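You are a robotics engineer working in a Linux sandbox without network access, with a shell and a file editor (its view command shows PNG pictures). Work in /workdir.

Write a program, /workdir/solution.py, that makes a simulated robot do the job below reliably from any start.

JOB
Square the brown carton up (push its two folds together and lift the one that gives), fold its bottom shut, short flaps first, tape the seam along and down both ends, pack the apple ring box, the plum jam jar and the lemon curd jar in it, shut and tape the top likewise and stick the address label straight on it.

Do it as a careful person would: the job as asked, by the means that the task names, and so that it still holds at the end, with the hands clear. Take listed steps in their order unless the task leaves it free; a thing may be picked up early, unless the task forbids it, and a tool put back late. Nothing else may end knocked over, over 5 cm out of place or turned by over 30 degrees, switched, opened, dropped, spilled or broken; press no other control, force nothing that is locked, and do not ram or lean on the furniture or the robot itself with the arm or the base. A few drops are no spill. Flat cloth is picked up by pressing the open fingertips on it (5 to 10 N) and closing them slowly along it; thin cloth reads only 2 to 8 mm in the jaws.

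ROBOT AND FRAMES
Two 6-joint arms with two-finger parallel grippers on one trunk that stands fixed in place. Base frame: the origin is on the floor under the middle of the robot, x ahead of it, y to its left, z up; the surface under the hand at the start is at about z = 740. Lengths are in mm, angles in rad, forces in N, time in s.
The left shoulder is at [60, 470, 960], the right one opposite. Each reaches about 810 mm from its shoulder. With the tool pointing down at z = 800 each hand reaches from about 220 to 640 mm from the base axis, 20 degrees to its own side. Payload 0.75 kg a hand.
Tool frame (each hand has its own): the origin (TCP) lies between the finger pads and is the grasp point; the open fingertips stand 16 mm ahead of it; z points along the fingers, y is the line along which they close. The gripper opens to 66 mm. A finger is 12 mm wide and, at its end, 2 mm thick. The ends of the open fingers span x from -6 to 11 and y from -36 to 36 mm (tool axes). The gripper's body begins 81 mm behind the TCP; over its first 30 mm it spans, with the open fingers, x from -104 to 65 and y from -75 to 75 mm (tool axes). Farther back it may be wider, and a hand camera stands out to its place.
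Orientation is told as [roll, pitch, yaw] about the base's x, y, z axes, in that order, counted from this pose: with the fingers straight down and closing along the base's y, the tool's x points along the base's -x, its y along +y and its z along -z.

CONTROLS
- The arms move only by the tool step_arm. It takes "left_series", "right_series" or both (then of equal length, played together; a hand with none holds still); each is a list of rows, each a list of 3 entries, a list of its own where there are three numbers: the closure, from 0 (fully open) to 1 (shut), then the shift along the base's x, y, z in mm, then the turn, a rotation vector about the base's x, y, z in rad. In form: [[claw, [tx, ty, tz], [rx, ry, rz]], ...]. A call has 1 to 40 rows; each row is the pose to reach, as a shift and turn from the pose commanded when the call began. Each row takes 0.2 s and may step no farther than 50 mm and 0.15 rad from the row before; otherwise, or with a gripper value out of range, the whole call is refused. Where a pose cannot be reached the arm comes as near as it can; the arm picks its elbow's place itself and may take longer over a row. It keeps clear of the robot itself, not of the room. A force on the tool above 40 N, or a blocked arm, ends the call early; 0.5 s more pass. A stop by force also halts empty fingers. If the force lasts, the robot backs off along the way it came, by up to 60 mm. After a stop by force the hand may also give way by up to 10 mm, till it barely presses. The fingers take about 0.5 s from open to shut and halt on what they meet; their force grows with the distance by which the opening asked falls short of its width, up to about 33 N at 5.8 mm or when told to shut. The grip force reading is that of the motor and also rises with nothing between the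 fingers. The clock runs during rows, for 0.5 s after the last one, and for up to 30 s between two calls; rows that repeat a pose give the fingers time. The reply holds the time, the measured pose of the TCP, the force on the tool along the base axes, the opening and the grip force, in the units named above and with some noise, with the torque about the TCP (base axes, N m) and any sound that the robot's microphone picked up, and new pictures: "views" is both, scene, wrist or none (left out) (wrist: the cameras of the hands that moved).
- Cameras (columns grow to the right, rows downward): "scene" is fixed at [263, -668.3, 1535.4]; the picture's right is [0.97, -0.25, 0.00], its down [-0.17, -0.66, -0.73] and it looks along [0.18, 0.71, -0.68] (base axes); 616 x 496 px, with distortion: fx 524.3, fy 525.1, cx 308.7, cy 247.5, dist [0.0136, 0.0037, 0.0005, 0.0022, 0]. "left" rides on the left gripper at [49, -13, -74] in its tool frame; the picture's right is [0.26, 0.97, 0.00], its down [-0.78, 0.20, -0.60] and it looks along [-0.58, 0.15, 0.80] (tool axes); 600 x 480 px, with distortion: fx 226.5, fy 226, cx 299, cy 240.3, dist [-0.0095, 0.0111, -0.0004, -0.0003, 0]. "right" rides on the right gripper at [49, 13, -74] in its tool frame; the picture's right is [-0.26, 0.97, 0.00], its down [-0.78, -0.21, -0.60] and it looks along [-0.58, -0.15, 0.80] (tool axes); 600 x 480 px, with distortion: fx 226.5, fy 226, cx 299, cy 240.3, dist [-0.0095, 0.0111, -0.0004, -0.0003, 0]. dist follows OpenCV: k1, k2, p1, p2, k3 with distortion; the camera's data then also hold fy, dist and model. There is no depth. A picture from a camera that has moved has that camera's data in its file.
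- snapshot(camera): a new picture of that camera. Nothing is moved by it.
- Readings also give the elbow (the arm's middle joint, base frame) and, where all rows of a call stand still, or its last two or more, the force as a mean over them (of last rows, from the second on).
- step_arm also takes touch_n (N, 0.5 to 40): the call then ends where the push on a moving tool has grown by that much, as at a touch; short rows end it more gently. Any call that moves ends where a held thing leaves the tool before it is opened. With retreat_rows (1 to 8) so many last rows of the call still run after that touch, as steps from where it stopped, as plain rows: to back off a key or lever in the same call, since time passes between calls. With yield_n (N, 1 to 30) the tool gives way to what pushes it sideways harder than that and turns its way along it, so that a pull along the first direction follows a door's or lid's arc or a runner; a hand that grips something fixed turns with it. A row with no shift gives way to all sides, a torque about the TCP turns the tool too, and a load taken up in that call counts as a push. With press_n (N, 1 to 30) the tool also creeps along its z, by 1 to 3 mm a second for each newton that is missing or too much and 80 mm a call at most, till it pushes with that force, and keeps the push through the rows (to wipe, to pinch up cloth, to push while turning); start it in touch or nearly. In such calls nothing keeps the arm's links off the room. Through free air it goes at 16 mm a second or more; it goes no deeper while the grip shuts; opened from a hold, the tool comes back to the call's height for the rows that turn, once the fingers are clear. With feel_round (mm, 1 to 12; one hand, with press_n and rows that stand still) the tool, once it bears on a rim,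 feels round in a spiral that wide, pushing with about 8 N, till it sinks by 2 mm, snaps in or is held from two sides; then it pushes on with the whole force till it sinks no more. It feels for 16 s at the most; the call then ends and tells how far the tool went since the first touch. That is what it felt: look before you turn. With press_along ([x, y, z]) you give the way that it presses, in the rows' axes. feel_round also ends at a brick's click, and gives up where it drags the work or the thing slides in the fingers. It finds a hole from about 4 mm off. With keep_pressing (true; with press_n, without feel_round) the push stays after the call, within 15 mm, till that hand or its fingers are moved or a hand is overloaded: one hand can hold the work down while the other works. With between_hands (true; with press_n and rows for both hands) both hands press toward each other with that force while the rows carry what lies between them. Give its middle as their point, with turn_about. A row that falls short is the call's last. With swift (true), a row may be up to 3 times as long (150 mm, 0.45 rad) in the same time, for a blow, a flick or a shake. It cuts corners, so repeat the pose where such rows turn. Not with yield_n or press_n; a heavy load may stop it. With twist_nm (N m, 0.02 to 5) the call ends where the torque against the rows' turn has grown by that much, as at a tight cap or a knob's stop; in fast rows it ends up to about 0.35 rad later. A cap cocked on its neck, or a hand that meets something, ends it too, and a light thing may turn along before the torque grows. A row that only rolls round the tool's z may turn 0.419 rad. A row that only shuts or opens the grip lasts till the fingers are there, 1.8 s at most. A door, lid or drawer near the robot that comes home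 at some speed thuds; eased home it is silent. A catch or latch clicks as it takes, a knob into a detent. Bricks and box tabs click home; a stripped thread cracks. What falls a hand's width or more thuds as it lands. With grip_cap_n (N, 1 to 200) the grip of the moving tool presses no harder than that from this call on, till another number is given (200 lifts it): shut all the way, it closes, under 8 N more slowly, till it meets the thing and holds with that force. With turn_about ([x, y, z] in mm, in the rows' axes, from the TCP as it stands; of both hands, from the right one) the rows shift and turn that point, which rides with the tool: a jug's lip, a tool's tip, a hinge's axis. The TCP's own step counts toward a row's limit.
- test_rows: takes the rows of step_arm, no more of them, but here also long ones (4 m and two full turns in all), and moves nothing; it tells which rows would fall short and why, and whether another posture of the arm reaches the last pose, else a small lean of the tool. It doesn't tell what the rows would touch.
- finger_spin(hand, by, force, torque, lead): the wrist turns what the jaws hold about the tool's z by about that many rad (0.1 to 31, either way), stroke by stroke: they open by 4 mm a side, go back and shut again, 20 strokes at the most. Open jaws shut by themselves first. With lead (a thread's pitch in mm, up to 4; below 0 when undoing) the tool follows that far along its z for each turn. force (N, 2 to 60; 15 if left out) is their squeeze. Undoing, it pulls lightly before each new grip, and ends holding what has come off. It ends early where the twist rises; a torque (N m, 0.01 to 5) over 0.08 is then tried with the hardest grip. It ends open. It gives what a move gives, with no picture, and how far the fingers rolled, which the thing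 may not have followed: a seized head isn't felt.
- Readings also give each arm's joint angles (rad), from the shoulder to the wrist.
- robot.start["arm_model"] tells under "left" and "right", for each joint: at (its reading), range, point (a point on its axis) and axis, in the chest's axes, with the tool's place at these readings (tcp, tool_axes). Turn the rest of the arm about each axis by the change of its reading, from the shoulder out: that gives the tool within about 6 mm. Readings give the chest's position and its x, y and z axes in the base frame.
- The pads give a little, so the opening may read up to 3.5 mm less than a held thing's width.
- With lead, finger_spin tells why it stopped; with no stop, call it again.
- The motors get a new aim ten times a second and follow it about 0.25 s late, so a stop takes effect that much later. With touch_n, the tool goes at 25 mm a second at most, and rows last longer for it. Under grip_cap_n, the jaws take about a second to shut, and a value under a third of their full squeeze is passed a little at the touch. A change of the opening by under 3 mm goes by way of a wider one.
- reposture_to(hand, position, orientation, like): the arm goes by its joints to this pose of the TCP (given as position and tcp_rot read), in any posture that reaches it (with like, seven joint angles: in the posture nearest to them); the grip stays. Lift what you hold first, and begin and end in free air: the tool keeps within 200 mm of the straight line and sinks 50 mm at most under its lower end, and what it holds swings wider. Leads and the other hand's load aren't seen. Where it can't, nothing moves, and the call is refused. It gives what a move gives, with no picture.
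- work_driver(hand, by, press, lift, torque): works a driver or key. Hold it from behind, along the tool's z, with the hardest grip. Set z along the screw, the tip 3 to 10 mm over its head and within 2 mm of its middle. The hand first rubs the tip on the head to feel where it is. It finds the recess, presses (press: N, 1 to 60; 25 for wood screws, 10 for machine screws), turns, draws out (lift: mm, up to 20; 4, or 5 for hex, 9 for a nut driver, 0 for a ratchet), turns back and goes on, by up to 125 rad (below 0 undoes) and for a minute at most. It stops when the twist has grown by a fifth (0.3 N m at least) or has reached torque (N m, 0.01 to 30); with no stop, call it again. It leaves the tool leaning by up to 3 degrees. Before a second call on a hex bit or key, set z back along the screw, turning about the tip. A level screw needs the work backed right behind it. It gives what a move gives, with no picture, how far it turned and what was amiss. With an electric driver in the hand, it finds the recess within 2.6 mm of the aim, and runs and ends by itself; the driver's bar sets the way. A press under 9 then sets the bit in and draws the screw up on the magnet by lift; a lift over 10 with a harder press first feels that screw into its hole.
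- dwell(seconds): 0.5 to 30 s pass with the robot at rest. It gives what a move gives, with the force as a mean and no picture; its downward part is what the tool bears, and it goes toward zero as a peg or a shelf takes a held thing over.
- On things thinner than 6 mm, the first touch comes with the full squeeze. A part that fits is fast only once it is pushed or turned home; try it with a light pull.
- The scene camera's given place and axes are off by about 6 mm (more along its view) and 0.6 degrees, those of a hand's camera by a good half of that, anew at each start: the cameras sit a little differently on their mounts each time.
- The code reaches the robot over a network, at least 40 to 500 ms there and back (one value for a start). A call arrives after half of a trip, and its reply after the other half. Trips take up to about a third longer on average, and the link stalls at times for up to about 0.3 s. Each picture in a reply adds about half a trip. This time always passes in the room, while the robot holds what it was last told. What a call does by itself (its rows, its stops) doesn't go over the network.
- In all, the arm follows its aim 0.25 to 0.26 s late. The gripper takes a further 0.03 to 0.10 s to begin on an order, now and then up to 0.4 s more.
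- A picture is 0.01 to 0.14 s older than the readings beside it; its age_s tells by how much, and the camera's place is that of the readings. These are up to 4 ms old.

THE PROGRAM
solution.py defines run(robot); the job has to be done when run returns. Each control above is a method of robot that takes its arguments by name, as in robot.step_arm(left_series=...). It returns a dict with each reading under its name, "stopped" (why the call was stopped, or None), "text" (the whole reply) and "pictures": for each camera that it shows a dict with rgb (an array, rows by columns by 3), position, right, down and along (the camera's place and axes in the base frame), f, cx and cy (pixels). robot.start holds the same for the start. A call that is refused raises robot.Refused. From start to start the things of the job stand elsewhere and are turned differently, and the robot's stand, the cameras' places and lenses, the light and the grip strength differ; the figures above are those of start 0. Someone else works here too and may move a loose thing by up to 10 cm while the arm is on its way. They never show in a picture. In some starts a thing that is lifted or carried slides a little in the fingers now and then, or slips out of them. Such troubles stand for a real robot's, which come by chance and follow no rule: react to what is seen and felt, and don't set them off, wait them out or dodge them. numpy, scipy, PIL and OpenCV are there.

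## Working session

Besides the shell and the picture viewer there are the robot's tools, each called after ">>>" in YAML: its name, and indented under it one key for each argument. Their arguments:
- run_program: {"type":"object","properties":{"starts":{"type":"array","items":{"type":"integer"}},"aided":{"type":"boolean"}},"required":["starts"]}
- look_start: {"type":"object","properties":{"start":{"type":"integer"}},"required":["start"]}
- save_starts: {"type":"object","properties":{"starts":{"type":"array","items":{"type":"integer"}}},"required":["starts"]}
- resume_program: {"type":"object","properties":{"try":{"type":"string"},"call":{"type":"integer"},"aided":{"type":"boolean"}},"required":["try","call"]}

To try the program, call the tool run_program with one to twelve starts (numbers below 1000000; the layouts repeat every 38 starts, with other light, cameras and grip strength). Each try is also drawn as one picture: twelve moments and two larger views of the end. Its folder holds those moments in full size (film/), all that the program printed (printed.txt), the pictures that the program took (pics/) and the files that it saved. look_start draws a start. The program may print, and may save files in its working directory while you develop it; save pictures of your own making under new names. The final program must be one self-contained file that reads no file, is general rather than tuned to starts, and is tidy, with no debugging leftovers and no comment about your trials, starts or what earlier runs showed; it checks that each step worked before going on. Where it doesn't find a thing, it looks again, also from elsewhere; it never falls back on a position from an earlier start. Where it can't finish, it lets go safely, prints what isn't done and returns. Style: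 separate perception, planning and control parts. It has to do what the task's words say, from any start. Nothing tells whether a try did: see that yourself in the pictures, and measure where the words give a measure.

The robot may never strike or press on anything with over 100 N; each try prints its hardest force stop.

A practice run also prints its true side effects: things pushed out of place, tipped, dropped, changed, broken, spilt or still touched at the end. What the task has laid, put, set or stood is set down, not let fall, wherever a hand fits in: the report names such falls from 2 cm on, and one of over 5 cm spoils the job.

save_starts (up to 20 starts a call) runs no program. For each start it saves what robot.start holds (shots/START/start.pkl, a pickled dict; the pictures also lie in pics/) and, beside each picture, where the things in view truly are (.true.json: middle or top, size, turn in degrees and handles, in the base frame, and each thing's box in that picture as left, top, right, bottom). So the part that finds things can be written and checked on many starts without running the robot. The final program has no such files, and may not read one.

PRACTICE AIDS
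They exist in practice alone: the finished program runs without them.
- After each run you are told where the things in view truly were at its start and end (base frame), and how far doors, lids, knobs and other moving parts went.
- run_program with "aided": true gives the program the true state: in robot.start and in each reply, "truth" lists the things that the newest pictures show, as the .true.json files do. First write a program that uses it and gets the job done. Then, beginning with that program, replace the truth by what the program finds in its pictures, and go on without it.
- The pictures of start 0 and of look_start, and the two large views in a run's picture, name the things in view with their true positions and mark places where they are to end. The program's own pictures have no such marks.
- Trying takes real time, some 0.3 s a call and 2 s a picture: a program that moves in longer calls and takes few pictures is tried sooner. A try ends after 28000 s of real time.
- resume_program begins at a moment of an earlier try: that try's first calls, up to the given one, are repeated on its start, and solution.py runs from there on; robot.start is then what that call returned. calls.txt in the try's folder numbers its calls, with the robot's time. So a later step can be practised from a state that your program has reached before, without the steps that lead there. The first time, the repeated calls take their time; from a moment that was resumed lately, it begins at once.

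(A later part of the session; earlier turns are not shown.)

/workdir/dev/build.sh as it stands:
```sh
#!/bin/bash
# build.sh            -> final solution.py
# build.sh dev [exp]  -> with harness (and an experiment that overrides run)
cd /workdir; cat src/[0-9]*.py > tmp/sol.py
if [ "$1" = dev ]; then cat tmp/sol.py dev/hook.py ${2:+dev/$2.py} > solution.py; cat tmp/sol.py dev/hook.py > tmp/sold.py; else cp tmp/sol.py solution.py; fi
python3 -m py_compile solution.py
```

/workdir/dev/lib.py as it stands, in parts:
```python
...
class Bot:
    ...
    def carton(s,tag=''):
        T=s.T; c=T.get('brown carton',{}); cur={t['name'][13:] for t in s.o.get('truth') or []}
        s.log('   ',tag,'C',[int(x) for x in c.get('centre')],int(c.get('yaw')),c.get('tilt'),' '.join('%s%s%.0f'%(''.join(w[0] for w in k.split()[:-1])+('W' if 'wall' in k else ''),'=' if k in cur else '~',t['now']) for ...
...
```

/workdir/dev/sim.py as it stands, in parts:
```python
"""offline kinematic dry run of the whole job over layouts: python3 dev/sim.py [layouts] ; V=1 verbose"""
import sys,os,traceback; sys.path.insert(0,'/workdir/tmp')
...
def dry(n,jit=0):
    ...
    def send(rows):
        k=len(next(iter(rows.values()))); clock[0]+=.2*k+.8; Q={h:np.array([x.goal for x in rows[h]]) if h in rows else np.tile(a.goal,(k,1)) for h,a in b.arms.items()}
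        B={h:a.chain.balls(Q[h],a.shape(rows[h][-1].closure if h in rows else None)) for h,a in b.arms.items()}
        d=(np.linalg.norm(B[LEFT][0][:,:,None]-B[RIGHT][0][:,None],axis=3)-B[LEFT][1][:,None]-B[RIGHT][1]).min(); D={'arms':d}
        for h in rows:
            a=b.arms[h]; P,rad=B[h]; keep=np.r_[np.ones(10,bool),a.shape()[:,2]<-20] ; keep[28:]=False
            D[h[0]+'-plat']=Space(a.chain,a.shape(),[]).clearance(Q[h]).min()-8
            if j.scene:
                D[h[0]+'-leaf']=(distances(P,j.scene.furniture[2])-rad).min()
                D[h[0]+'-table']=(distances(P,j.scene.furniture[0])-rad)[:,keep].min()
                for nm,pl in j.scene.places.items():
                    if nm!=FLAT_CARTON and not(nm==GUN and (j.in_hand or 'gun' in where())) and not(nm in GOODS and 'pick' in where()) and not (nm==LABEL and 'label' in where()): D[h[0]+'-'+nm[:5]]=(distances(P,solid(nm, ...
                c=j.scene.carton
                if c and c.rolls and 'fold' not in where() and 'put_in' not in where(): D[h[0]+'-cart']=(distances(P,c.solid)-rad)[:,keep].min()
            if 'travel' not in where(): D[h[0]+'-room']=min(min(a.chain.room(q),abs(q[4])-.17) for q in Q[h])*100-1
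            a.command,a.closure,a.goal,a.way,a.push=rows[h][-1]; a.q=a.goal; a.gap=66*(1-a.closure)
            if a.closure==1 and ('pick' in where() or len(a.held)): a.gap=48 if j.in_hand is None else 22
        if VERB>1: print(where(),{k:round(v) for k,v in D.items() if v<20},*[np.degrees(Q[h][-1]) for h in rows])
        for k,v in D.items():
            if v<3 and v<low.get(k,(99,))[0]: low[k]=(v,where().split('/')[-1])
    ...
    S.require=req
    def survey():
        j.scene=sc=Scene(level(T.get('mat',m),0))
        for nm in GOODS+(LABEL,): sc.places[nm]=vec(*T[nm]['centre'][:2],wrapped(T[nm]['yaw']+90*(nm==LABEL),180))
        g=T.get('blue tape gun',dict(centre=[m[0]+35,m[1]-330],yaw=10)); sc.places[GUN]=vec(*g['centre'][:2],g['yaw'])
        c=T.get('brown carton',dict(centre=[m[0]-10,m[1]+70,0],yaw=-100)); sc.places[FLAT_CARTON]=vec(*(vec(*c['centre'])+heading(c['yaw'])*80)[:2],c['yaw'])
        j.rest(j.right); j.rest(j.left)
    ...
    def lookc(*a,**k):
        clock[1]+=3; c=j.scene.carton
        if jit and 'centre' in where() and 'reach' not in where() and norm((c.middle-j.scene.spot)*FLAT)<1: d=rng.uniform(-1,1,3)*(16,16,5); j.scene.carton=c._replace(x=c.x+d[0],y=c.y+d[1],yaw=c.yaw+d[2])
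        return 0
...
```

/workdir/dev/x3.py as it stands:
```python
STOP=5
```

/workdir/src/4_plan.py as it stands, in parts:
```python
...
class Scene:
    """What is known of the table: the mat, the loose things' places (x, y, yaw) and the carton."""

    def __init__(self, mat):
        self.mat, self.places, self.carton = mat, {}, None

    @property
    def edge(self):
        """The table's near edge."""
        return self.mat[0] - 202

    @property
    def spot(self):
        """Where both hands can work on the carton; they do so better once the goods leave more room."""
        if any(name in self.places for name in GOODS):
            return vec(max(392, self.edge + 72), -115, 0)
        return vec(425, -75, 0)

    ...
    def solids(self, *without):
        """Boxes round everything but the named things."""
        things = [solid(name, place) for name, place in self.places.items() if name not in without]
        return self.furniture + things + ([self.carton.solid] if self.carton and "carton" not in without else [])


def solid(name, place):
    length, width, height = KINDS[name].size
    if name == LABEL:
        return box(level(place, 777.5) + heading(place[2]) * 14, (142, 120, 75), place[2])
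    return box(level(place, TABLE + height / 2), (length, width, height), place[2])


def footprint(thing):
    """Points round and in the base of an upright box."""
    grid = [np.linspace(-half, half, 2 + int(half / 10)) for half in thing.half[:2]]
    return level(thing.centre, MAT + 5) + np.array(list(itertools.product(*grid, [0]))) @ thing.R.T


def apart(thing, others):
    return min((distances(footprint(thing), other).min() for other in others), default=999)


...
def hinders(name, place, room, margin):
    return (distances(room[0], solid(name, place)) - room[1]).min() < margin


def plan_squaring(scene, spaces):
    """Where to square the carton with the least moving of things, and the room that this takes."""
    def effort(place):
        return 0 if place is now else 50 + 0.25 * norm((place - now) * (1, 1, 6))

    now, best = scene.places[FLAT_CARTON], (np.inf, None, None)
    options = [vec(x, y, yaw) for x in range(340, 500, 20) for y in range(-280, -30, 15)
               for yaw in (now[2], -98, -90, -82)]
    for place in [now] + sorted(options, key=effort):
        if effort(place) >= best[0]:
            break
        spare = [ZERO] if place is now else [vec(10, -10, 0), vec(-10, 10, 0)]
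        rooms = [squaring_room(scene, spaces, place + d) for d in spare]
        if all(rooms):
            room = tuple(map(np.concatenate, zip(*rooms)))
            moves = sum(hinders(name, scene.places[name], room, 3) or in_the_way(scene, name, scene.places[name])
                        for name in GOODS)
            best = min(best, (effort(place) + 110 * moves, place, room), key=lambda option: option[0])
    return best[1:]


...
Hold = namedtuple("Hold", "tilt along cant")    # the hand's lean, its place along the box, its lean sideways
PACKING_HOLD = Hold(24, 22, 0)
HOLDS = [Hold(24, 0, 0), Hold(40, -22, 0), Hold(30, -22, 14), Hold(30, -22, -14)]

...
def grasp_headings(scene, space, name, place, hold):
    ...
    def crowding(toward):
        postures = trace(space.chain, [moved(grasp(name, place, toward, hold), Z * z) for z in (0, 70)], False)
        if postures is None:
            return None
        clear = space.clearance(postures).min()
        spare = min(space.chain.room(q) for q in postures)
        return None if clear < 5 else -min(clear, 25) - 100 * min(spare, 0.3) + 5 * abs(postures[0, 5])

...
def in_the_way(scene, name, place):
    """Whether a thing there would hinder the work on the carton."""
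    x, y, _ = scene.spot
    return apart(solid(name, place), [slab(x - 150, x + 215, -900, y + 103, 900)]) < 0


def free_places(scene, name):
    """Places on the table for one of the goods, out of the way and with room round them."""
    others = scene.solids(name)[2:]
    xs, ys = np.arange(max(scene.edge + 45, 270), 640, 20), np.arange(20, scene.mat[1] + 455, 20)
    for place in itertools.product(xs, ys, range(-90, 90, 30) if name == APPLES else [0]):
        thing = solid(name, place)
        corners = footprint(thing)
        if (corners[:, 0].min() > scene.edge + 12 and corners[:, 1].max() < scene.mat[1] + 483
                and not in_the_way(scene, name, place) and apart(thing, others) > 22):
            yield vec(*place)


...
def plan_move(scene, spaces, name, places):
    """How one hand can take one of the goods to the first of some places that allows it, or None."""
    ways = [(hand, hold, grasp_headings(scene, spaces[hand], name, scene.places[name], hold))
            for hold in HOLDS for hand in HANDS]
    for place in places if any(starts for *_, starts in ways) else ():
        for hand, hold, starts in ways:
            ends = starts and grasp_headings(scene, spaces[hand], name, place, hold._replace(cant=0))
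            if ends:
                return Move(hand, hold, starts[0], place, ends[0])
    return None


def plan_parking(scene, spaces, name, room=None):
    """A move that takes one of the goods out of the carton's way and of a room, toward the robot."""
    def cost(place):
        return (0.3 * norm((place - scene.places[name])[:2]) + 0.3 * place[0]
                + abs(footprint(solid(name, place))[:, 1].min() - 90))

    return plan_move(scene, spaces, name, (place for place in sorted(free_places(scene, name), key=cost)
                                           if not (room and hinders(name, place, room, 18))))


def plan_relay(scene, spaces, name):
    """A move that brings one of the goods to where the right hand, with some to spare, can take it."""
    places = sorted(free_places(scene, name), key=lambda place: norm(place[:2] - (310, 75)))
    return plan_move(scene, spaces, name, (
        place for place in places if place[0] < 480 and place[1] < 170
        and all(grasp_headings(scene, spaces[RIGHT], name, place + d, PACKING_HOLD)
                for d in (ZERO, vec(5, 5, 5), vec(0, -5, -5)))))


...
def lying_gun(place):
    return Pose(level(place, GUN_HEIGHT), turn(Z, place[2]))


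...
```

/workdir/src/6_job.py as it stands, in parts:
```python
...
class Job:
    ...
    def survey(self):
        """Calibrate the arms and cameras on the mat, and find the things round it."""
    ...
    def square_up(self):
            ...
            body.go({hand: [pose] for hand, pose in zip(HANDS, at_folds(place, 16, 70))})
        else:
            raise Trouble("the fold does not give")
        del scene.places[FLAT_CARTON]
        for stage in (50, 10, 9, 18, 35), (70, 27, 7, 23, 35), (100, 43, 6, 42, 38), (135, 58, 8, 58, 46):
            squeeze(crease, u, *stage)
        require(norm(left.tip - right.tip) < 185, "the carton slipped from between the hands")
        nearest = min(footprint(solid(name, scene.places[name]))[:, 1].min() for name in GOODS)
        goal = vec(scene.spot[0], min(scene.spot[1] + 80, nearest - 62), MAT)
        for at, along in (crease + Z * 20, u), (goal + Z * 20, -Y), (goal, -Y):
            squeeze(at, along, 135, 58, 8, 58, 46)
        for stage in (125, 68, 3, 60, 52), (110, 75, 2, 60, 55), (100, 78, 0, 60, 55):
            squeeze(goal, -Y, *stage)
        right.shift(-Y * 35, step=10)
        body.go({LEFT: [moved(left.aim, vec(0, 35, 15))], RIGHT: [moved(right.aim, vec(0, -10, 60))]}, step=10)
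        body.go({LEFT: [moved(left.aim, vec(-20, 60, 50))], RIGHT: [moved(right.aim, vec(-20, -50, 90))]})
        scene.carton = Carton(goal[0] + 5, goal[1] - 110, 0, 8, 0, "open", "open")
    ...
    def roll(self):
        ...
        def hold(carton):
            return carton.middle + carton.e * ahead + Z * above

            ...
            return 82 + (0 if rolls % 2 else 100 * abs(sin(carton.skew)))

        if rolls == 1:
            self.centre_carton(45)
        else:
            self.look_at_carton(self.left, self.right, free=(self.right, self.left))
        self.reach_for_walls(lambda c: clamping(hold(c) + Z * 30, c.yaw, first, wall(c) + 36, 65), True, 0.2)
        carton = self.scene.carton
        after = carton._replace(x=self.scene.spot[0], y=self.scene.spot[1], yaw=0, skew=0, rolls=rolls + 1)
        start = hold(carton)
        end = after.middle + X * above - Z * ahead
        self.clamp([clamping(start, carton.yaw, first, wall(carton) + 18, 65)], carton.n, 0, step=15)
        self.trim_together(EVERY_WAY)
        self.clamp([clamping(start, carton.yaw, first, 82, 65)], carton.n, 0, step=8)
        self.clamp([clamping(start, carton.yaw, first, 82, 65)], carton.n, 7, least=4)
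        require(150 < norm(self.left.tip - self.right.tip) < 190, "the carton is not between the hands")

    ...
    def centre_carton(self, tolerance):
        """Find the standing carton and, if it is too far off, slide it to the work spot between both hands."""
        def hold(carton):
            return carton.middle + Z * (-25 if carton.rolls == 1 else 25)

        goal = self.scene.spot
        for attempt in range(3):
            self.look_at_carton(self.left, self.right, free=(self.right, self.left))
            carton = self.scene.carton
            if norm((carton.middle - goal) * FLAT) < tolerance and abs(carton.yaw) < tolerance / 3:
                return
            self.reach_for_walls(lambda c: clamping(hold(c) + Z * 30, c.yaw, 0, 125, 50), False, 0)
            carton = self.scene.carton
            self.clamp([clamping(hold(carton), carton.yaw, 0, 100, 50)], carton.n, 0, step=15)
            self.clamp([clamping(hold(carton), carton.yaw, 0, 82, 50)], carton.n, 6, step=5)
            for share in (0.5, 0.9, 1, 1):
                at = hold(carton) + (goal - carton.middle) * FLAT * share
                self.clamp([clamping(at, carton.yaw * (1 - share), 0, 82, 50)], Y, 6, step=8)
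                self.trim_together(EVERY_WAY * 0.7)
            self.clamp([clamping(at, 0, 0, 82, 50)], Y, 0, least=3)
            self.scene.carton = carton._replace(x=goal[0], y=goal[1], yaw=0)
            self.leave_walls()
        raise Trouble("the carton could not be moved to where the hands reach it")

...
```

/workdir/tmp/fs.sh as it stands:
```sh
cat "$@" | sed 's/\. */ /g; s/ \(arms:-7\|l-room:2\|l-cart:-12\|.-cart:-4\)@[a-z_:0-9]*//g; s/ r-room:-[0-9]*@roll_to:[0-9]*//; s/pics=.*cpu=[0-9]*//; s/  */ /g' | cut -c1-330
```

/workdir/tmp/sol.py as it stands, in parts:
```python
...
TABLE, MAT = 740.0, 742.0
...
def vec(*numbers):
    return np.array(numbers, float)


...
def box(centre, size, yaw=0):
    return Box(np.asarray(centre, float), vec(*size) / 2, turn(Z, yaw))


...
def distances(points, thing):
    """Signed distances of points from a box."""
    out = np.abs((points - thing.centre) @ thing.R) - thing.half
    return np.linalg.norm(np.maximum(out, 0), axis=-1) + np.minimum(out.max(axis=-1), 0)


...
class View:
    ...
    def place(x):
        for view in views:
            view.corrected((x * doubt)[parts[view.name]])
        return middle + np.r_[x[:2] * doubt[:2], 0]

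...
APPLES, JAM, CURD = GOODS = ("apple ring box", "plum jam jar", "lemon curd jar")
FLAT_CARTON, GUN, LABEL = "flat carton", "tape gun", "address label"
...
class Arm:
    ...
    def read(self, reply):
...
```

```bash
cd /workdir; python3 - <<'E'
p='src/4_plan.py'; s=open(p).read()
a=s.index('    @property\n    def spot'); b=s.index('    @property\n    def furniture')
s=s[:a]+'''    def spot(self, rolls):
        """Where the hands can work on the carton: clear of the goods, while these are on the table."""
        if not any(name in self.places for name in GOODS):
            return vec(425, -75, 0)
        return vec(max(392, self.edge + 72), -145 if rolls == 3 else -120, 0)

'''+s[b:]
s=s.replace("        things = [solid(name, place) for name, place in self.places.items() if name not in without]\n","        things = [part for name, place in self.places.items() if name not in without\n                  for part in (gun_parts(place) if name == GUN else [solid(name, place)])]\n")
s=s.replace('''def footprint(''','''def gun_parts(place):
    gun = lying_gun(place)
    return [box(gun.p + gun.R @ middle, size, place[2]) for middle, size in
            ((vec(34, 10, -2), (100, 100, 54)), (vec(110, -32, -2), (84, 62, 54)), (vec(-88, -16, -7), (136, 24, 42)))]


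def footprint(''')
s=s.replace("for yaw in (now[2], -98, -90, -82)]","for yaw in (now[2], -104, -90, -76)]")
s=s.replace("HOLDS = [Hold(24, 0, 0), Hold(40, -22, 0), Hold(30, -22, 14), Hold(30, -22, -14)]","HOLDS = [Hold(tilt, along, cant) for cant in (0, 12, -12, 22, -22)\n         for tilt, along in ((24, 0), (24, -34), (34, -34), (44, -34))]")
s=s.replace("            for hold in HOLDS for hand in HANDS]\n","            for hold in HOLDS if name == APPLES or not hold.cant for hand in HANDS]\n    ways = [way for way in ways if way[2]][:6]\n")
s=s.replace("for place in places if any(starts for *_, starts in ways) else ():","for place in places if ways else ():").replace("ends = starts and grasp_headings","ends = grasp_headings")
s=s.replace("None if clear < 5 else","None if clear < 3 else")
s=s.replace("x, y, _ = scene.spot\n","x, y, _ = scene.spot(0)\n")
s=s.replace("np.arange(20, scene.mat[1] + 455, 20)","np.arange(20, scene.mat[1] + 456, 15)").replace("apart(thing, others) > 22","apart(thing, others) > 18")
s=s.replace("hinders(name, place, room, 18)","hinders(name, place, room, 10)").replace("(310, 75)","(310, 60)")
open(p,'w').write(s)
p='src/6_job.py'; s=open(p).read()
s=s.replace("goal = vec(scene.spot[0], min(scene.spot[1] + 80, nearest - 62), MAT)","spot = scene.spot(0)\n        goal = vec(spot[0], min(spot[1] + 80, nearest - 62), MAT)")
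s=s.replace("after = carton._replace(x=self.scene.spot[0], y=self.scene.spot[1],","spot = self.scene.spot(rolls + 1)\n        after = carton._replace(x=spot[0], y=spot[1],")
s=s.replace("goal = self.scene.spot\n","goal = self.scene.spot(self.scene.carton.rolls)\n").replace("(310, 75)","(310, 60)")
open(p,'w').write(s)
p='dev/sim.py'; s=open(p).read()
s=s.replace("dict(centre=[m[0]+35,m[1]-330],yaw=10)","dict(centre=[m[0]+R_.uniform(0,75),m[1]-R_.uniform(305,350)],yaw=R_.uniform(-5,23))").replace("    def survey():\n","    def survey():\n        R_=np.random.default_rng(n+100*jit)\n").replace("j.scene.spot)","j.scene.spot(c.rolls))")
s=s.replace("(distances(P,solid(nm,pl))-rad).min()","min((distances(P,x)-rad).min() for x in (gun_parts(pl) if nm==GUN else [solid(nm,pl)]))")
open(p,'w').write(s)
E
dev/build.sh dev x3
(N=1 timeout 550 python3 dev/sim.py 3 5 6 7 11 12 19 20 21 22 24 25 > tmp/s1.txt 2>&1 &  N=1 timeout 550 python3 dev/sim.py 35 23 14 31 16 26 29 30 32 33 34 > tmp/s2.txt 2>&1; wait); sh tmp/fs.sh tmp/s1.txt tmp/s2.txt
```

```text
3 ok t=1043 l-lemon:-3@carry:1565 l-cart:-29@clamp:1741 l-room:0@clamp:1741 l-addre:0@carry:1565 appl[453 57 2 ]>[443 95 0 ]l0 flat[ 428 -223 -77 ]>[ 380 -190 -90 ] appl[443 95 0 ]>[303 65 -90 ]l0 lemo[421 177 35 ]>[303 65 0 ]l0
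5 ok t=1000 l-cart:-29@clamp:1741 l-room:0@clamp:1741 lemo[416 266 -53 ]>[315 65 0 ]l0 appl[516 167 -13 ]>[315 65 -90 ]l0 plum[309 331 65 ]>[315 65 0 ]l0
6 ok t=992 l-plat:0@stick_label:2066 l-lemon:1@carry:1565 l-plum :1@clamp:1741 l-cart:-29@clamp:1741 l-room:0@clamp:1741 appl[543 11 -41 ]>[270 80 60 ]l5 flat[ 367 -255 -73 ]>[ 360 -250 -90 ] lemo[334 175 -3 ]>[310 65 0 ]l0
7 FAIL make room for the carton: the apple ring box cannot be moved out of the way @make_room:1642 t=11 
11 ok t=1053 l-lemon:0@carry:1565 l-cart:-29@clamp:1741 l-room:0@clamp:1741 appl[394 123 89 ]>[395 200 -90 ]l1 flat[ 421 -210 -78 ]>[ 420 -130 -78 ] lemo[324 212 2 ]>[315 65 0 ]l0 appl[395 200 -90 ]>[315 65 -90 ]l0 plum[486 209 -48 ]>[315 65 0 ]l0
12 ok t=962 l-cart:-29@clamp:1741 l-room:0@clamp:1741 lemo[364 158 61 ]>[327 65 0 ]l0 appl[468 92 87 ]>[327 65 -90 ]l0
19 ok t=990 l-cart:-29@clamp:1741 l-room:0@clamp:1741 flat[ 421 -239 -95 ]>[ 380 -235 -95 ] lemo[432 147 -69 ]>[303 65 0 ]l0 plum[307 254 14 ]>[303 65 0 ]l0
20 ok t=1025 l-lemon:-1@carry:1565 l-cart:-29@clamp:1741 l-room:0@clamp:1741 appl[419 73 -3 ]>[270 200 60 ]l1 flat[ 430 -202 -107 ]>[ 400 -175 -104 ] appl[270 200 60 ]>[310 65 -90 ]l0 plum[427 154 -1 ]>[310 65 0 ]l0
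21 FAIL stick the label on: the label is out of reach @stick_label:2056 t=897 l-cart:-29@clamp:1741 l-room:0@clamp:1741 plum[339 157 -22 ]>[315 65 0 ]l0 lemo[360 254 26 ]>[315 65 0 ]l0 appl[512 133 -2 ]>[315 65 -90 ]l4
22 FAIL tape the bottom: the right hand cannot get to [ 462 -476 813 ] @tape:1935/take_gun:1951 t=239 flat[ 469 -128 -80 ]>[ 420 -145 -104 ]
24 FAIL make room for the carton: there is no room to square the carton @make_room:1636 t=11 
25 FAIL tape the bottom: the right hand cannot get to [ 471 -474 814 ] @tape:1935/take_gun:1951 t=244 flat[ 482 -183 -76 ]>[ 400 -160 -104 ]
35 ok t=1025 l-cart:-29@clamp:1741 l-room:0@clamp:1741 l-plat:0@stick_label:2066 flat[ 482 -177 -83 ]>[ 400 -175 -90 ] lemo[453 112 10 ]>[327 65 0 ]l0 plum[412 213 -84 ]>[327 65 0 ]l0 appl[656 109 -88 ]>[327 65 -90 ]l13
23 ok t=1060 r-lemon:1@carry:1565 l-cart:-29@clamp:1741 l-lemon:2@carry:1565 l-addre:-8@pick:1548 appl[599 -63 -8 ]>[427 80 30 ]r2 flat[ 522 -297 -90 ]>[ 480 -220 -76 ] appl[427 80 30 ]>[387 50 -90 ]l0 lemo[399 158 -88 ]>[387 65 0 ]l0 plum[540 155 -87 ]>[387 65 0 ]l0
14 FAIL stick the label on: the label is out of reach @stick_label:2056 t=962 l-cart:-29@clamp:1741 l-room:0@clamp:1741 l-leaf:-24@pick:1548 plum[385 110 40 ]>[590 215 0 ]l0 flat[ 316 -179 -86 ]>[ 360 -115 -86 ] lemo[293 236 -9 ]>[310 65 0 ]l0 appl[557 119 -4 ]>[310 65 -90 ]l0 plum[590 215 0 ]>[310 65 0 ]l0
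31 FAIL pack the goods: the apple ring box is out of reach @pack_goods:1602 t=571 r-leaf:-3@take_gun:1956 l-plum :1@clamp:1741 l-cart:-29@clamp:1741 l-room:0@clamp:1741 flat[ 465 -228 -83 ]>[ 420 -205 -83 ] lemo[358 167 -46 ]>[335 65 0 ]l0
16 ok t=993 l-cart:-29@clamp:1741 l-room:0@clamp:1741 l-plum :0@leave_walls:1798 flat[ 474 -252 -85 ]>[ 420 -235 -85 ] lemo[384 128 80 ]>[331 65 0 ]l0 appl[552 19 3 ]>[331 65 -90 ]l9
26 ok t=1098 l-plat:-2@pick:1542 l-cart:-29@clamp:1741 l-room:0@clamp:1741 appl[374 108 80 ]>[290 155 -30 ]l0 lemo[284 69 68 ]>[430 215 0 ]l0 flat[ 337 -234 -102 ]>[ 380 -145 -102 ] appl[290 155 -30 ]>[310 65 -90 ]l0 plum[338 232 -30 ]>[310 65 0 ]l0 lemo[430 215 0 ]>[310 65 0 ]l0
29 ok t=1027 l-cart:-29@clamp:1741 l-room:0@clamp:1741 l-plat:-1@stick_label:2066 flat[ 422 -197 -90 ]>[ 380 -190 -90 ] appl[322 160 -19 ]>[311 65 -90 ]l0 plum[492 54 -28 ]>[311 65 0 ]l0 lemo[596 71 -59 ]>[311 65 0 ]l0
30 ok t=987 l-plum :1@clamp:1741 l-cart:-29@clamp:1741 l-room:0@clamp:1741 l-addre:-21@pick:1548 flat[ 416 -257 -100 ]>[ 380 -220 -90 ] lemo[418 152 -73 ]>[303 65 0 ]l0 appl[494 55 11 ]>[303 65 -90 ]l0
32 ok t=989 l-cart:-29@clamp:1741 l-room:0@clamp:1741 l-plum :0@leave_walls:1798 l-plat:0@stick_label:2066 flat[ 440 -233 -100 ]>[ 400 -205 -100 ] lemo[356 179 40 ]>[307 65 0 ]l0 appl[581 86 -5 ]>[307 65 -90 ]l5
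33 ok t=991 l-plum :1@clamp:1741 l-cart:-29@clamp:1741 l-room:0@clamp:1741 flat[ 441 -228 -76 ]>[ 360 -250 -90 ] lemo[422 126 -45 ]>[307 65 0 ]l0 appl[453 34 0 ]>[307 65 -90 ]l0
34 ok t=1014 l-cart:-29@clamp:1741 l-room:0@clamp:1741 flat[ 446 -151 -76 ]>[440 -85 -76 ] lemo[324 212 -67 ]>[347 65 0 ]l0 plum[429 223 39 ]>[347 65 0 ]l0 appl[631 118 -1 ]>[347 65 -90 ]l15
```

```bash
cd /workdir; echo "STOP=99" > dev/x3.py; dev/build.sh dev x3
```

```text
(no output)
```

>>> run_program:
  starts: [0,12,19,10,2,33]
  aided: true

```text
start 0: the program ran to its end; ended at 366 s after 137 calls; force stops 0; side effects: none; picture: runs/057_start0/film.png
truly, at the start (base frame, mm): brown carton middle [465.0, -14.0, 744.0], turned -89.0 degrees; apple ring box middle [408.0, 199.0, 771.0], turned 111.0 degrees; brown carton inside top [422.0, -15.0, 825.0], turned -89.0 degrees; plum jam jar middle [296.0, 109.0, 775.0], turned 28.0 degrees; lemon curd jar middle [309.0, 197.0, 775.0], turned 20.0 degrees; address label middle [569.0, 248.0, 815.0], turned -124.0 degrees; brown carton left bottom flap middle [379.0, 9.0, 750.0], turned to 0.0 degrees (shut 90.0, open 0.0); brown carton front bottom flap middle [376.0, -16.0, 744.0], turned to 0.0 degrees (shut 90.0, open 0.0); brown carton back bottom flap middle [379.0, -176.0, 753.0], turned to 0.0 degrees (shut 90.0, open 0.0); brown carton left wall middle [464.0, 11.0, 750.0], turned to 2.0 degrees (shut 90.0, open 0.0); brown carton right bottom flap middle [383.0, -201.0, 747.0], turned to -0.0 degrees (shut 90.0, open 0.0); brown carton back wall middle [467.0, -174.0, 753.0], turned to 178.0 degrees (shut 90.0, open 0.0); brown carton right wall middle [468.0, -199.0, 747.0], turned to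 2.0 degrees (shut 90.0, open 0.0); brown carton left top flap middle [549.0, 13.0, 750.0], turned to 0.0 degrees (shut 90.0, open 0.0); brown carton front top flap middle [553.0, -12.0, 744.0], turned to 0.0 degrees (shut 90.0, open 0.0); brown carton back top flap middle [556.0, -172.0, 753.0], turned to 0.0 degrees (shut 90.0, open 0.0)
truly, at the end (base frame, mm): brown carton middle [409.0, -33.0, 851.0], turned 89.0 degrees; apple ring box middle [408.0, 199.0, 771.0], turned 111.0 degrees; plum jam jar middle [296.0, 109.0, 775.0], turned 28.0 degrees; lemon curd jar middle [309.0, 197.0, 775.0], turned 20.0 degrees; address label middle [569.0, 248.0, 815.0], turned -124.0 degrees; brown carton back wall middle [406.0, -197.0, 851.0], turned to 88.9 degrees (shut 90.0, open 0.0); brown carton back bottom flap middle [317.0, -195.0, 851.0], turned to 0.0 degrees (shut 90.0, open 0.0); blue tape gun middle [487.0, -477.0, 769.0], turned 19.0 degrees; brown carton back top flap middle [495.0, -198.0, 851.0], turned to -0.1 degrees (shut 90.0, open 0.0); brown carton left bottom flap middle [322.0, -116.0, 957.0], turned to 0.0 degrees (shut 90.0, open 0.0); brown carton left wall middle [407.0, -117.0, 957.0], turned to 91.1 degrees (shut 90.0, open 0.0); label feeder middle [590.0, 233.0, 777.0], turned -124.0 degrees; brown carton left top flap middle [492.0, -119.0, 957.0], turned to 0.0 degrees (shut 90.0, open 0.0); brown carton front bottom flap middle [320.0, -32.0, 851.0], turned to 0.1 degrees (shut 90.0, open 0.0); brown carton front top flap middle [497.0, -35.0, 851.0], turned to 0.3 degrees (shut 90.0, open 0.0); yellow t-shirt middle [471.0, -773.0, 770.0]
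truly, parts that move: brown carton left bottom flap turns from 90 (shut) to 0 (open) degrees: 0 at the start, 0 to 0 on the way, 0 at the end; brown carton front bottom flap turns from 90 (shut) to 0 (open) degrees: 0 at the start, 0 to 0.1 on the way, 0.1 at the end; brown carton back bottom flap turns from 90 (shut) to 0 (open) degrees: 0 at the start, 0 to 0 on the way, 0 at the end; brown carton left wall turns from 90 (shut) to 0 (open) degrees: 2 at the start, 2 to 135 on the way, 91.1 at the end; brown carton right bottom flap turns from 90 (shut) to 0 (open) degrees: -0 at the start, -0 to 0.8 on the way, 0.8 at the end; brown carton back wall turns from 90 (shut) to 0 (open) degrees: 178 at the start, 45 to 178 on the way, 88.9 at the end; brown carton right wall turns from 90 (shut) to 0 (open) degrees: 2 at the start, 2 to 135 on the way, 91.1 at the end; brown carton left top flap turns from 90 (shut) to 0 (open) degrees: 0 at the start, 0 to 0 on the way, 0 at the end
FAIL 4 #134 the carton is not to be seen as it should be fold_shut:1832/centre_carton:1808/look_at_carton:1522

start 12: the program ran to its end; ended at 138 s after 57 calls; force stops 0; side effects: pc carton right is still touched; pc carton back is still touched; pc carton left is still touched; picture: runs/057_start12/film.png
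truly, at the start (base frame, mm): brown carton middle [404.0, -164.0, 744.0], turned -90.0 degrees; apple ring box middle [468.0, 92.0, 771.0], turned -93.0 degrees; brown carton inside top [362.0, -164.0, 825.0], turned -90.0 degrees; plum jam jar middle [384.0, 46.0, 775.0], turned 112.0 degrees; lemon curd jar middle [364.0, 158.0, 775.0], turned 61.0 degrees; address label middle [615.0, 121.0, 815.0], turned -88.0 degrees; brown carton left bottom flap middle [319.0, -139.0, 750.0], turned to 0.0 degrees (shut 90.0, open 0.0); brown carton front bottom flap middle [315.0, -164.0, 744.0], turned to 0.0 degrees (shut 90.0, open 0.0); brown carton left wall middle [404.0, -139.0, 750.0], turned to 2.0 degrees (shut 90.0, open 0.0); brown carton back bottom flap middle [314.0, -324.0, 753.0], turned to 0.0 degrees (shut 90.0, open 0.0); brown carton back wall middle [403.0, -324.0, 753.0], turned to 178.0 degrees (shut 90.0, open 0.0); brown carton right bottom flap middle [318.0, -349.0, 747.0], turned to -0.0 degrees (shut 90.0, open 0.0); brown carton left top flap middle [489.0, -140.0, 750.0], turned to 0.0 degrees (shut 90.0, open 0.0); brown carton front top flap middle [493.0, -165.0, 744.0], turned to 0.0 degrees (shut 90.0, open 0.0); brown carton right wall middle [403.0, -350.0, 747.0], turned to 2.0 degrees (shut 90.0, open 0.0); brown carton back top flap middle [492.0, -325.0, 753.0], turned to 0.0 degrees (shut 90.0, open 0.0)
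truly, at the end (base frame, mm): brown carton middle [394.0, -162.0, 750.0], turned -91.0 degrees; apple ring box middle [468.0, 92.0, 771.0], turned -93.0 degrees; brown carton inside top [354.0, -162.0, 833.0], turned -91.0 degrees; plum jam jar middle [384.0, 46.0, 775.0], turned 112.0 degrees; address label middle [615.0, 121.0, 815.0], turned -88.0 degrees; brown carton left wall middle [396.0, -118.0, 805.0], turned to 39.4 degrees (shut 90.0, open 0.0); brown carton right wall middle [392.0, -331.0, 799.0], turned to 39.4 degrees (shut 90.0, open 0.0); brown carton back wall middle [394.0, -287.0, 853.0], turned to 140.6 degrees (shut 90.0, open 0.0); brown carton left top flap middle [481.0, -120.0, 803.0], turned to 0.0 degrees (shut 90.0, open 0.0); brown carton left bottom flap middle [311.0, -117.0, 807.0], turned to 0.0 degrees (shut 90.0, open 0.0); brown carton right top flap middle [477.0, -332.0, 796.0], turned to -0.0 degrees (shut 90.0, open 0.0); brown carton right bottom flap middle [307.0, -329.0, 801.0], turned to -0.0 degrees (shut 90.0, open 0.0); brown carton back top flap middle [483.0, -289.0, 851.0], turned to 0.0 degrees (shut 90.0, open 0.0); brown carton front top flap middle [483.0, -163.0, 748.0], turned to 0.0 degrees (shut 90.0, open 0.0); brown carton back bottom flap middle [305.0, -285.0, 856.0], turned to 0.0 degrees (shut 90.0, open 0.0); brown carton front bottom flap middle [305.0, -160.0, 752.0], turned to 0.1 degrees (shut 90.0, open 0.0)
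truly, parts that move: brown carton left bottom flap turns from 90 (shut) to 0 (open) degrees: 0 at the start, 0 to 0 on the way, 0 at the end; brown carton front bottom flap turns from 90 (shut) to 0 (open) degrees: 0 at the start, 0 to 0.1 on the way, 0.1 at the end; brown carton left wall turns from 90 (shut) to 0 (open) degrees: 2 at the start, 2 to 39.8 on the way, 39.4 at the end; brown carton back bottom flap turns from 90 (shut) to 0 (open) degrees: 0 at the start, 0 to 0 on the way, 0 at the end; brown carton back wall turns from 90 (shut) to 0 (open) degrees: 178 at the start, 140.2 to 178 on the way, 140.6 at the end; brown carton right bottom flap turns from 90 (shut) to 0 (open) degrees: -0 at the start, -0 to -0 on the way, -0 at the end; brown carton left top flap turns from 90 (shut) to 0 (open) degrees: 0 at the start, 0 to 0 on the way, 0 at the end; brown carton front top flap turns from 90 (shut) to 0 (open) degrees: 0 at the start, 0 to 0 on the way, 0 at the end
FAIL 2 #54 stopped in row 8 (left hand): the arm was blocked (hand on something outside); the commanded pose is square_up:1700/squeeze:1677/go:2217/go:1283/play:1313/send:1329

start 19: the program ran to its end; ended at 382 s after 133 calls; force stops 0; side effects: none; picture: runs/057_start19/film.png
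truly, at the start (base frame, mm): brown carton middle [428.0, -159.0, 744.0], turned -95.0 degrees; apple ring box middle [353.0, 61.0, 771.0], turned 5.0 degrees; brown carton inside top [386.0, -156.0, 825.0], turned -95.0 degrees; plum jam jar middle [307.0, 254.0, 775.0], turned 14.0 degrees; lemon curd jar middle [432.0, 147.0, 775.0], turned -69.0 degrees; address label middle [583.0, 158.0, 815.0], turned -53.0 degrees; brown carton left bottom flap middle [346.0, -127.0, 750.0], turned to 0.0 degrees (shut 90.0, open 0.0); brown carton front bottom flap middle [340.0, -152.0, 744.0], turned to 0.0 degrees (shut 90.0, open 0.0); brown carton left wall middle [431.0, -134.0, 750.0], turned to 2.0 degrees (shut 90.0, open 0.0); brown carton left top flap middle [515.0, -142.0, 750.0], turned to 0.0 degrees (shut 90.0, open 0.0); brown carton back bottom flap middle [326.0, -311.0, 753.0], turned to 0.0 degrees (shut 90.0, open 0.0); brown carton front top flap middle [517.0, -167.0, 744.0], turned to 0.0 degrees (shut 90.0, open 0.0); brown carton back wall middle [414.0, -319.0, 753.0], turned to 178.0 degrees (shut 90.0, open 0.0); brown carton right bottom flap middle [328.0, -336.0, 747.0], turned to -0.0 degrees (shut 90.0, open 0.0); label feeder middle [604.0, 174.0, 777.0], turned -53.0 degrees; brown carton right wall middle [412.0, -344.0, 747.0], turned to 2.0 degrees (shut 90.0, open 0.0)
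truly, at the end (base frame, mm): brown carton middle [401.0, -37.0, 850.0], turned -94.0 degrees; apple ring box middle [353.0, 61.0, 771.0], turned 5.0 degrees; plum jam jar middle [307.0, 254.0, 775.0], turned 14.0 degrees; lemon curd jar middle [432.0, 147.0, 775.0], turned -69.0 degrees; address label middle [583.0, 158.0, 815.0], turned -53.0 degrees; brown carton back wall middle [390.0, -201.0, 851.0], turned to 94.3 degrees (shut 90.0, open 0.0); brown carton back bottom flap middle [302.0, -195.0, 851.0], turned to 0.0 degrees (shut 90.0, open 0.0); brown carton back top flap middle [479.0, -206.0, 851.0], turned to 0.8 degrees (shut 90.0, open 0.0); brown carton left wall middle [396.0, -111.0, 957.0], turned to 85.7 degrees (shut 90.0, open 0.0); blue tape gun middle [534.0, -519.0, 769.0], turned 7.0 degrees; brown carton left bottom flap middle [311.0, -106.0, 957.0], turned to 0.1 degrees (shut 90.0, open 0.0); brown carton left top flap middle [481.0, -117.0, 957.0], turned to 0.1 degrees (shut 90.0, open 0.0); brown carton front bottom flap middle [312.0, -32.0, 850.0], turned to 0.1 degrees (shut 90.0, open 0.0); label feeder middle [604.0, 174.0, 777.0], turned -53.0 degrees; brown carton front top flap middle [489.0, -43.0, 850.0], turned to 0.4 degrees (shut 90.0, open 0.0)
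truly, parts that move: brown carton left bottom flap turns from 90 (shut) to 0 (open) degrees: 0 at the start, 0 to 0.1 on the way, 0.1 at the end; brown carton front bottom flap turns from 90 (shut) to 0 (open) degrees: 0 at the start, 0 to 0.1 on the way, 0.1 at the end; brown carton left wall turns from 90 (shut) to 0 (open) degrees: 2 at the start, 2 to 135 on the way, 85.7 at the end; brown carton left top flap turns from 90 (shut) to 0 (open) degrees: 0 at the start, 0 to 0.1 on the way, 0.1 at the end; brown carton back bottom flap turns from 90 (shut) to 0 (open) degrees: 0 at the start, 0 to 0 on the way, 0 at the end; brown carton front top flap turns from 90 (shut) to 0 (open) degrees: 0 at the start, 0 to 0.8 on the way, 0.4 at the end; brown carton back wall turns from 90 (shut) to 0 (open) degrees: 178 at the start, 45 to 178 on the way, 94.3 at the end; brown carton right bottom flap turns from 90 (shut) to 0 (open) degrees: -0 at the start, -0 to 1.2 on the way, 1.2 at the end
FAIL 4 #130 the carton is not to be seen as it should be fold_shut:1832/centre_carton:1808/look_at_carton:1522

start 10: the program ran to its end; ended at 335 s after 119 calls; force stops 0; side effects: none; picture: runs/057_start10/film.png
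truly, at the start (base frame, mm): brown carton middle [379.0, -35.0, 744.0], turned -100.0 degrees; apple ring box middle [358.0, 375.0, 771.0], turned -63.0 degrees; brown carton inside top [338.0, -28.0, 825.0], turned -100.0 degrees; plum jam jar middle [333.0, 234.0, 775.0], turned -9.0 degrees; lemon curd jar middle [422.0, 258.0, 775.0], turned 123.0 degrees; address label middle [595.0, 229.0, 815.0], turned -103.0 degrees; brown carton left wall middle [384.0, -10.0, 750.0], turned to 2.0 degrees (shut 90.0, open 0.0); brown carton left bottom flap middle [300.0, 4.0, 750.0], turned to 0.0 degrees (shut 90.0, open 0.0); brown carton front bottom flap middle [292.0, -21.0, 744.0], turned to 0.0 degrees (shut 90.0, open 0.0); brown carton back wall middle [353.0, -193.0, 753.0], turned to 178.0 degrees (shut 90.0, open 0.0); brown carton left top flap middle [467.0, -25.0, 750.0], turned to 0.0 degrees (shut 90.0, open 0.0); brown carton back bottom flap middle [265.0, -178.0, 753.0], turned to 0.0 degrees (shut 90.0, open 0.0); brown carton front top flap middle [467.0, -50.0, 744.0], turned to 0.0 degrees (shut 90.0, open 0.0); brown carton right wall middle [349.0, -218.0, 747.0], turned to 2.0 degrees (shut 90.0, open 0.0); brown carton right bottom flap middle [265.0, -204.0, 747.0], turned to -0.0 degrees (shut 90.0, open 0.0); brown carton back top flap middle [441.0, -208.0, 753.0], turned to 0.0 degrees (shut 90.0, open 0.0)
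truly, at the end (base frame, mm): brown carton middle [405.0, -31.0, 851.0], turned 89.0 degrees; apple ring box middle [358.0, 375.0, 771.0], turned -63.0 degrees; plum jam jar middle [333.0, 234.0, 775.0], turned -9.0 degrees; lemon curd jar middle [422.0, 258.0, 775.0], turned 123.0 degrees; address label middle [595.0, 229.0, 815.0], turned -103.0 degrees; blue tape gun middle [457.0, -442.0, 769.0], turned 9.0 degrees; brown carton back wall middle [402.0, -194.0, 851.0], turned to 88.7 degrees (shut 90.0, open 0.0); brown carton back bottom flap middle [313.0, -193.0, 851.0], turned to 0.0 degrees (shut 90.0, open 0.0); brown carton back top flap middle [490.0, -196.0, 851.0], turned to 0.2 degrees (shut 90.0, open 0.0); brown carton left wall middle [403.0, -115.0, 957.0], turned to 91.3 degrees (shut 90.0, open 0.0); brown carton left bottom flap middle [318.0, -113.0, 957.0], turned to 0.1 degrees (shut 90.0, open 0.0); brown carton left top flap middle [488.0, -117.0, 957.0], turned to 0.0 degrees (shut 90.0, open 0.0); brown carton front bottom flap middle [316.0, -29.0, 851.0], turned to 0.0 degrees (shut 90.0, open 0.0); label feeder middle [620.0, 223.0, 777.0], turned -103.0 degrees; brown carton front top flap middle [494.0, -33.0, 851.0], turned to 0.2 degrees (shut 90.0, open 0.0); yellow t-shirt middle [471.0, -724.0, 770.0]
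truly, parts that move: brown carton left wall turns from 90 (shut) to 0 (open) degrees: 2 at the start, 2 to 135 on the way, 91.3 at the end; brown carton left bottom flap turns from 90 (shut) to 0 (open) degrees: 0 at the start, 0 to 0.1 on the way, 0.1 at the end; brown carton front bottom flap turns from 90 (shut) to 0 (open) degrees: 0 at the start, 0 to 0 on the way, 0 at the end; brown carton back wall turns from 90 (shut) to 0 (open) degrees: 178 at the start, 45 to 178 on the way, 88.7 at the end; brown carton left top flap turns from 90 (shut) to 0 (open) degrees: 0 at the start, 0 to 0 on the way, 0 at the end; brown carton back bottom flap turns from 90 (shut) to 0 (open) degrees: 0 at the start, 0 to 0 on the way, 0 at the end; brown carton front top flap turns from 90 (shut) to 0 (open) degrees: 0 at the start, 0 to 0.7 on the way, 0.2 at the end; brown carton right wall turns from 90 (shut) to 0 (open) degrees: 2 at the start, 2 to 135 on the way, 91.3 at the end
FAIL 4 #116 the carton is not to be seen as it should be fold_shut:1832/centre_carton:1808/look_at_carton:1522

start 2: the program ran to its end; ended at 440 s after 207 calls; force stops 0; side effects: none; picture: runs/057_start2/film.png
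truly, at the start (base frame, mm): brown carton middle [467.0, -153.0, 744.0], turned -106.0 degrees; apple ring box middle [487.0, 88.0, 771.0], turned -7.0 degrees; brown carton inside top [426.0, -141.0, 825.0], turned -106.0 degrees; plum jam jar middle [327.0, 144.0, 775.0], turned 47.0 degrees; lemon curd jar middle [599.0, 82.0, 775.0], turned -172.0 degrees; address label middle [511.0, 201.0, 815.0], turned -94.0 degrees; brown carton left bottom flap middle [392.0, -105.0, 750.0], turned to 0.0 degrees (shut 90.0, open 0.0); brown carton front bottom flap middle [381.0, -128.0, 744.0], turned to 0.0 degrees (shut 90.0, open 0.0); brown carton left wall middle [474.0, -129.0, 750.0], turned to 2.0 degrees (shut 90.0, open 0.0); brown carton back bottom flap middle [337.0, -282.0, 753.0], turned to 0.0 degrees (shut 90.0, open 0.0); brown carton back wall middle [423.0, -306.0, 753.0], turned to 178.0 degrees (shut 90.0, open 0.0); label feeder middle [537.0, 199.0, 777.0], turned -94.0 degrees; brown carton left top flap middle [555.0, -152.0, 750.0], turned to 0.0 degrees (shut 90.0, open 0.0); brown carton front top flap middle [552.0, -177.0, 744.0], turned to 0.0 degrees (shut 90.0, open 0.0); brown carton back top flap middle [508.0, -331.0, 753.0], turned to 0.0 degrees (shut 90.0, open 0.0)
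truly, at the end (base frame, mm): brown carton middle [332.0, -24.0, 850.0], turned -91.0 degrees; apple ring box middle [487.0, 88.0, 771.0], turned -7.0 degrees; plum jam jar middle [327.0, 144.0, 775.0], turned 47.0 degrees; lemon curd jar middle [599.0, 82.0, 775.0], turned -172.0 degrees; address label middle [511.0, 201.0, 815.0], turned -94.0 degrees; brown carton back wall middle [328.0, -187.0, 851.0], turned to 93.0 degrees (shut 90.0, open 0.0); brown carton back top flap middle [417.0, -190.0, 851.0], turned to -0.2 degrees (shut 90.0, open 0.0); label feeder middle [537.0, 199.0, 777.0], turned -94.0 degrees; brown carton back bottom flap middle [240.0, -185.0, 851.0], turned to 0.3 degrees (shut 90.0, open 0.0); blue tape gun middle [518.0, -544.0, 769.0], turned 12.0 degrees; brown carton left wall middle [331.0, -100.0, 957.0], turned to 87.0 degrees (shut 90.0, open 0.0); brown carton left top flap middle [416.0, -102.0, 957.0], turned to 0.2 degrees (shut 90.0, open 0.0); brown carton front top flap middle [421.0, -26.0, 850.0], turned to 0.2 degrees (shut 90.0, open 0.0); brown carton left bottom flap middle [246.0, -98.0, 957.0], turned to 0.2 degrees (shut 90.0, open 0.0); brown carton front bottom flap middle [244.0, -22.0, 850.0], turned to 0.1 degrees (shut 90.0, open 0.0)
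truly, parts that move: brown carton left bottom flap turns from 90 (shut) to 0 (open) degrees: 0 at the start, 0 to 0.2 on the way, 0.2 at the end; brown carton front bottom flap turns from 90 (shut) to 0 (open) degrees: 0 at the start, 0 to 0.1 on the way, 0.1 at the end; brown carton left wall turns from 90 (shut) to 0 (open) degrees: 2 at the start, 2 to 135 on the way, 87 at the end; brown carton back bottom flap turns from 90 (shut) to 0 (open) degrees: 0 at the start, 0 to 0.3 on the way, 0.3 at the end; brown carton back wall turns from 90 (shut) to 0 (open) degrees: 178 at the start, 45 to 178 on the way, 93 at the end; brown carton left top flap turns from 90 (shut) to 0 (open) degrees: 0 at the start, 0 to 0.2 on the way, 0.2 at the end; brown carton front top flap turns from 90 (shut) to 0 (open) degrees: 0 at the start, -0.2 to 0.3 on the way, 0.2 at the end; brown carton back top flap turns from 90 (shut) to 0 (open) degrees: 0 at the start, -0.3 to 0.3 on the way, -0.2 at the end
FAIL 4 #204 the carton is not to be seen as it should be fold_shut:1832/centre_carton:1808/look_at_carton:1522

start 33: the program ran to its end; ended at 326 s after 132 calls; force stops 0; side effects: none; picture: runs/057_start33/film.png
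truly, at the start (base frame, mm): brown carton middle [422.0, -150.0, 744.0], turned -76.0 degrees; apple ring box middle [453.0, 34.0, 771.0], turned 0.0 degrees; brown carton inside top [381.0, -160.0, 825.0], turned -76.0 degrees; plum jam jar middle [327.0, 36.0, 775.0], turned -89.0 degrees; lemon curd jar middle [422.0, 126.0, 775.0], turned 135.0 degrees; address label middle [586.0, 140.0, 815.0], turned -78.0 degrees; brown carton left bottom flap middle [334.0, -146.0, 750.0], turned to 0.0 degrees (shut 90.0, open 0.0); brown carton front bottom flap middle [336.0, -171.0, 744.0], turned to 0.0 degrees (shut 90.0, open 0.0); brown carton left wall middle [416.0, -125.0, 750.0], turned to 2.0 degrees (shut 90.0, open 0.0); label feeder middle [612.0, 145.0, 777.0], turned -78.0 degrees; brown carton back bottom flap middle [375.0, -327.0, 753.0], turned to 0.0 degrees (shut 90.0, open 0.0); brown carton left top flap middle [498.0, -105.0, 750.0], turned to 0.0 degrees (shut 90.0, open 0.0); brown carton front top flap middle [508.0, -128.0, 744.0], turned to 0.0 degrees (shut 90.0, open 0.0); brown carton right bottom flap middle [385.0, -350.0, 747.0], turned to -0.0 degrees (shut 90.0, open 0.0); brown carton back wall middle [461.0, -305.0, 753.0], turned to 178.0 degrees (shut 90.0, open 0.0); brown carton right wall middle [467.0, -329.0, 747.0], turned to 2.0 degrees (shut 90.0, open 0.0)
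truly, at the end (base frame, mm): brown carton middle [402.0, -41.0, 850.0], turned -90.0 degrees; apple ring box middle [453.0, 34.0, 771.0], turned 0.0 degrees; plum jam jar middle [327.0, 36.0, 775.0], turned -89.0 degrees; lemon curd jar middle [422.0, 126.0, 775.0], turned 135.0 degrees; address label middle [586.0, 140.0, 815.0], turned -78.0 degrees; brown carton back wall middle [402.0, -205.0, 850.0], turned to 96.3 degrees (shut 90.0, open 0.0); brown carton back bottom flap middle [313.0, -205.0, 850.0], turned to 0.0 degrees (shut 90.0, open 0.0); brown carton back top flap middle [491.0, -205.0, 850.0], turned to 0.3 degrees (shut 90.0, open 0.0); blue tape gun middle [463.0, -597.0, 769.0], turned 22.0 degrees; brown carton left wall middle [402.0, -112.0, 956.0], turned to 83.7 degrees (shut 90.0, open 0.0); brown carton left bottom flap middle [317.0, -112.0, 956.0], turned to 0.0 degrees (shut 90.0, open 0.0); brown carton left top flap middle [487.0, -112.0, 956.0], turned to 0.0 degrees (shut 90.0, open 0.0); brown carton front bottom flap middle [313.0, -41.0, 850.0], turned to 0.0 degrees (shut 90.0, open 0.0); label feeder middle [612.0, 145.0, 777.0], turned -78.0 degrees; brown carton front top flap middle [491.0, -41.0, 850.0], turned to 0.1 degrees (shut 90.0, open 0.0)
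truly, parts that move: brown carton left bottom flap turns from 90 (shut) to 0 (open) degrees: 0 at the start, 0 to 0 on the way, 0 at the end; brown carton front bottom flap turns from 90 (shut) to 0 (open) degrees: 0 at the start, 0 to 0.1 on the way, 0 at the end; brown carton left wall turns from 90 (shut) to 0 (open) degrees: 2 at the start, 2 to 135 on the way, 83.7 at the end; brown carton back bottom flap turns from 90 (shut) to 0 (open) degrees: 0 at the start, 0 to 0 on the way, 0 at the end; brown carton left top flap turns from 90 (shut) to 0 (open) degrees: 0 at the start, 0 to 0 on the way, 0 at the end; brown carton front top flap turns from 90 (shut) to 0 (open) degrees: 0 at the start, 0 to 0.6 on the way, 0.1 at the end; brown carton right bottom flap turns from 90 (shut) to 0 (open) degrees: -0 at the start, -0 to 0.9 on the way, 0.9 at the end; brown carton back wall turns from 90 (shut) to 0 (open) degrees: 178 at the start, 45 to 178 on the way, 96.3 at the end
FAIL 4 #129 the carton is not to be seen as it should be fold_shut:1832/centre_carton:1808/look_at_carton:1522
```

```bash
cd /workdir; for d in runs/057*; do echo $d; grep -E "^==|FAIL|txt|REFUSED" $d/log.txt | cut -c1-200 | tail -8; done
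```

```text
runs/057_start0
== 0 find the things #0 t=0 real=0
== 1 make room for the carton #42 t=117 real=260
== 2 square the carton up #59 t=180 real=357
== 3 stand the carton bottom up #85 t=235 real=471
== 4 fold the bottom shut #111 t=286 real=569
FAIL the carton is not to be seen as it should be fold_shut:1832/centre_carton:1808/look_at_carton:1522
runs/057_start10
== 0 find the things #0 t=0 real=0
== 1 make room for the carton #43 t=128 real=234
== 2 square the carton up #43 t=128 real=234
== 3 stand the carton bottom up #67 t=204 real=362
== 4 fold the bottom shut #93 t=256 real=464
FAIL the carton is not to be seen as it should be fold_shut:1832/centre_carton:1808/look_at_carton:1522
runs/057_start12
== 0 find the things #0 t=0 real=0
== 1 make room for the carton #39 t=83 real=191
== 2 square the carton up #39 t=83 real=191
   txt #54 stops so far: 1 | stopped in row 8 (left hand): the arm was blocked (hand on something outside); the commanded pose is now the measured one
FAIL stopped in row 8 (left hand): the arm was blocked (hand on something outside); the commanded pose is now the measured one square_up:1700/squeeze:1677/go:2217/go:1283/play:1313/send:1329
runs/057_start19
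== 0 find the things #0 t=0 real=0
== 1 make room for the carton #39 t=114 real=249
== 2 square the carton up #56 t=181 real=351
== 3 stand the carton bottom up #82 t=246 real=485
== 4 fold the bottom shut #108 t=304 real=593
FAIL the carton is not to be seen as it should be fold_shut:1832/centre_carton:1808/look_at_carton:1522
runs/057_start2
== 0 find the things #0 t=0 real=0
== 1 make room for the carton #39 t=89 real=197
== 2 square the carton up #124 t=270 real=514
== 3 stand the carton bottom up #150 t=320 real=607
== 4 fold the bottom shut #181 t=367 real=691
FAIL the carton is not to be seen as it should be fold_shut:1832/centre_carton:1808/look_at_carton:1522
runs/057_start33
== 0 find the things #0 t=0 real=0
== 1 make room for the carton #39 t=102 real=236
== 2 square the carton up #57 t=167 real=338
== 3 stand the carton bottom up #82 t=221 real=453
== 4 fold the bottom shut #108 t=268 real=550
FAIL the carton is not to be seen as it should be fold_shut:1832/centre_carton:1808/look_at_carton:1522
```

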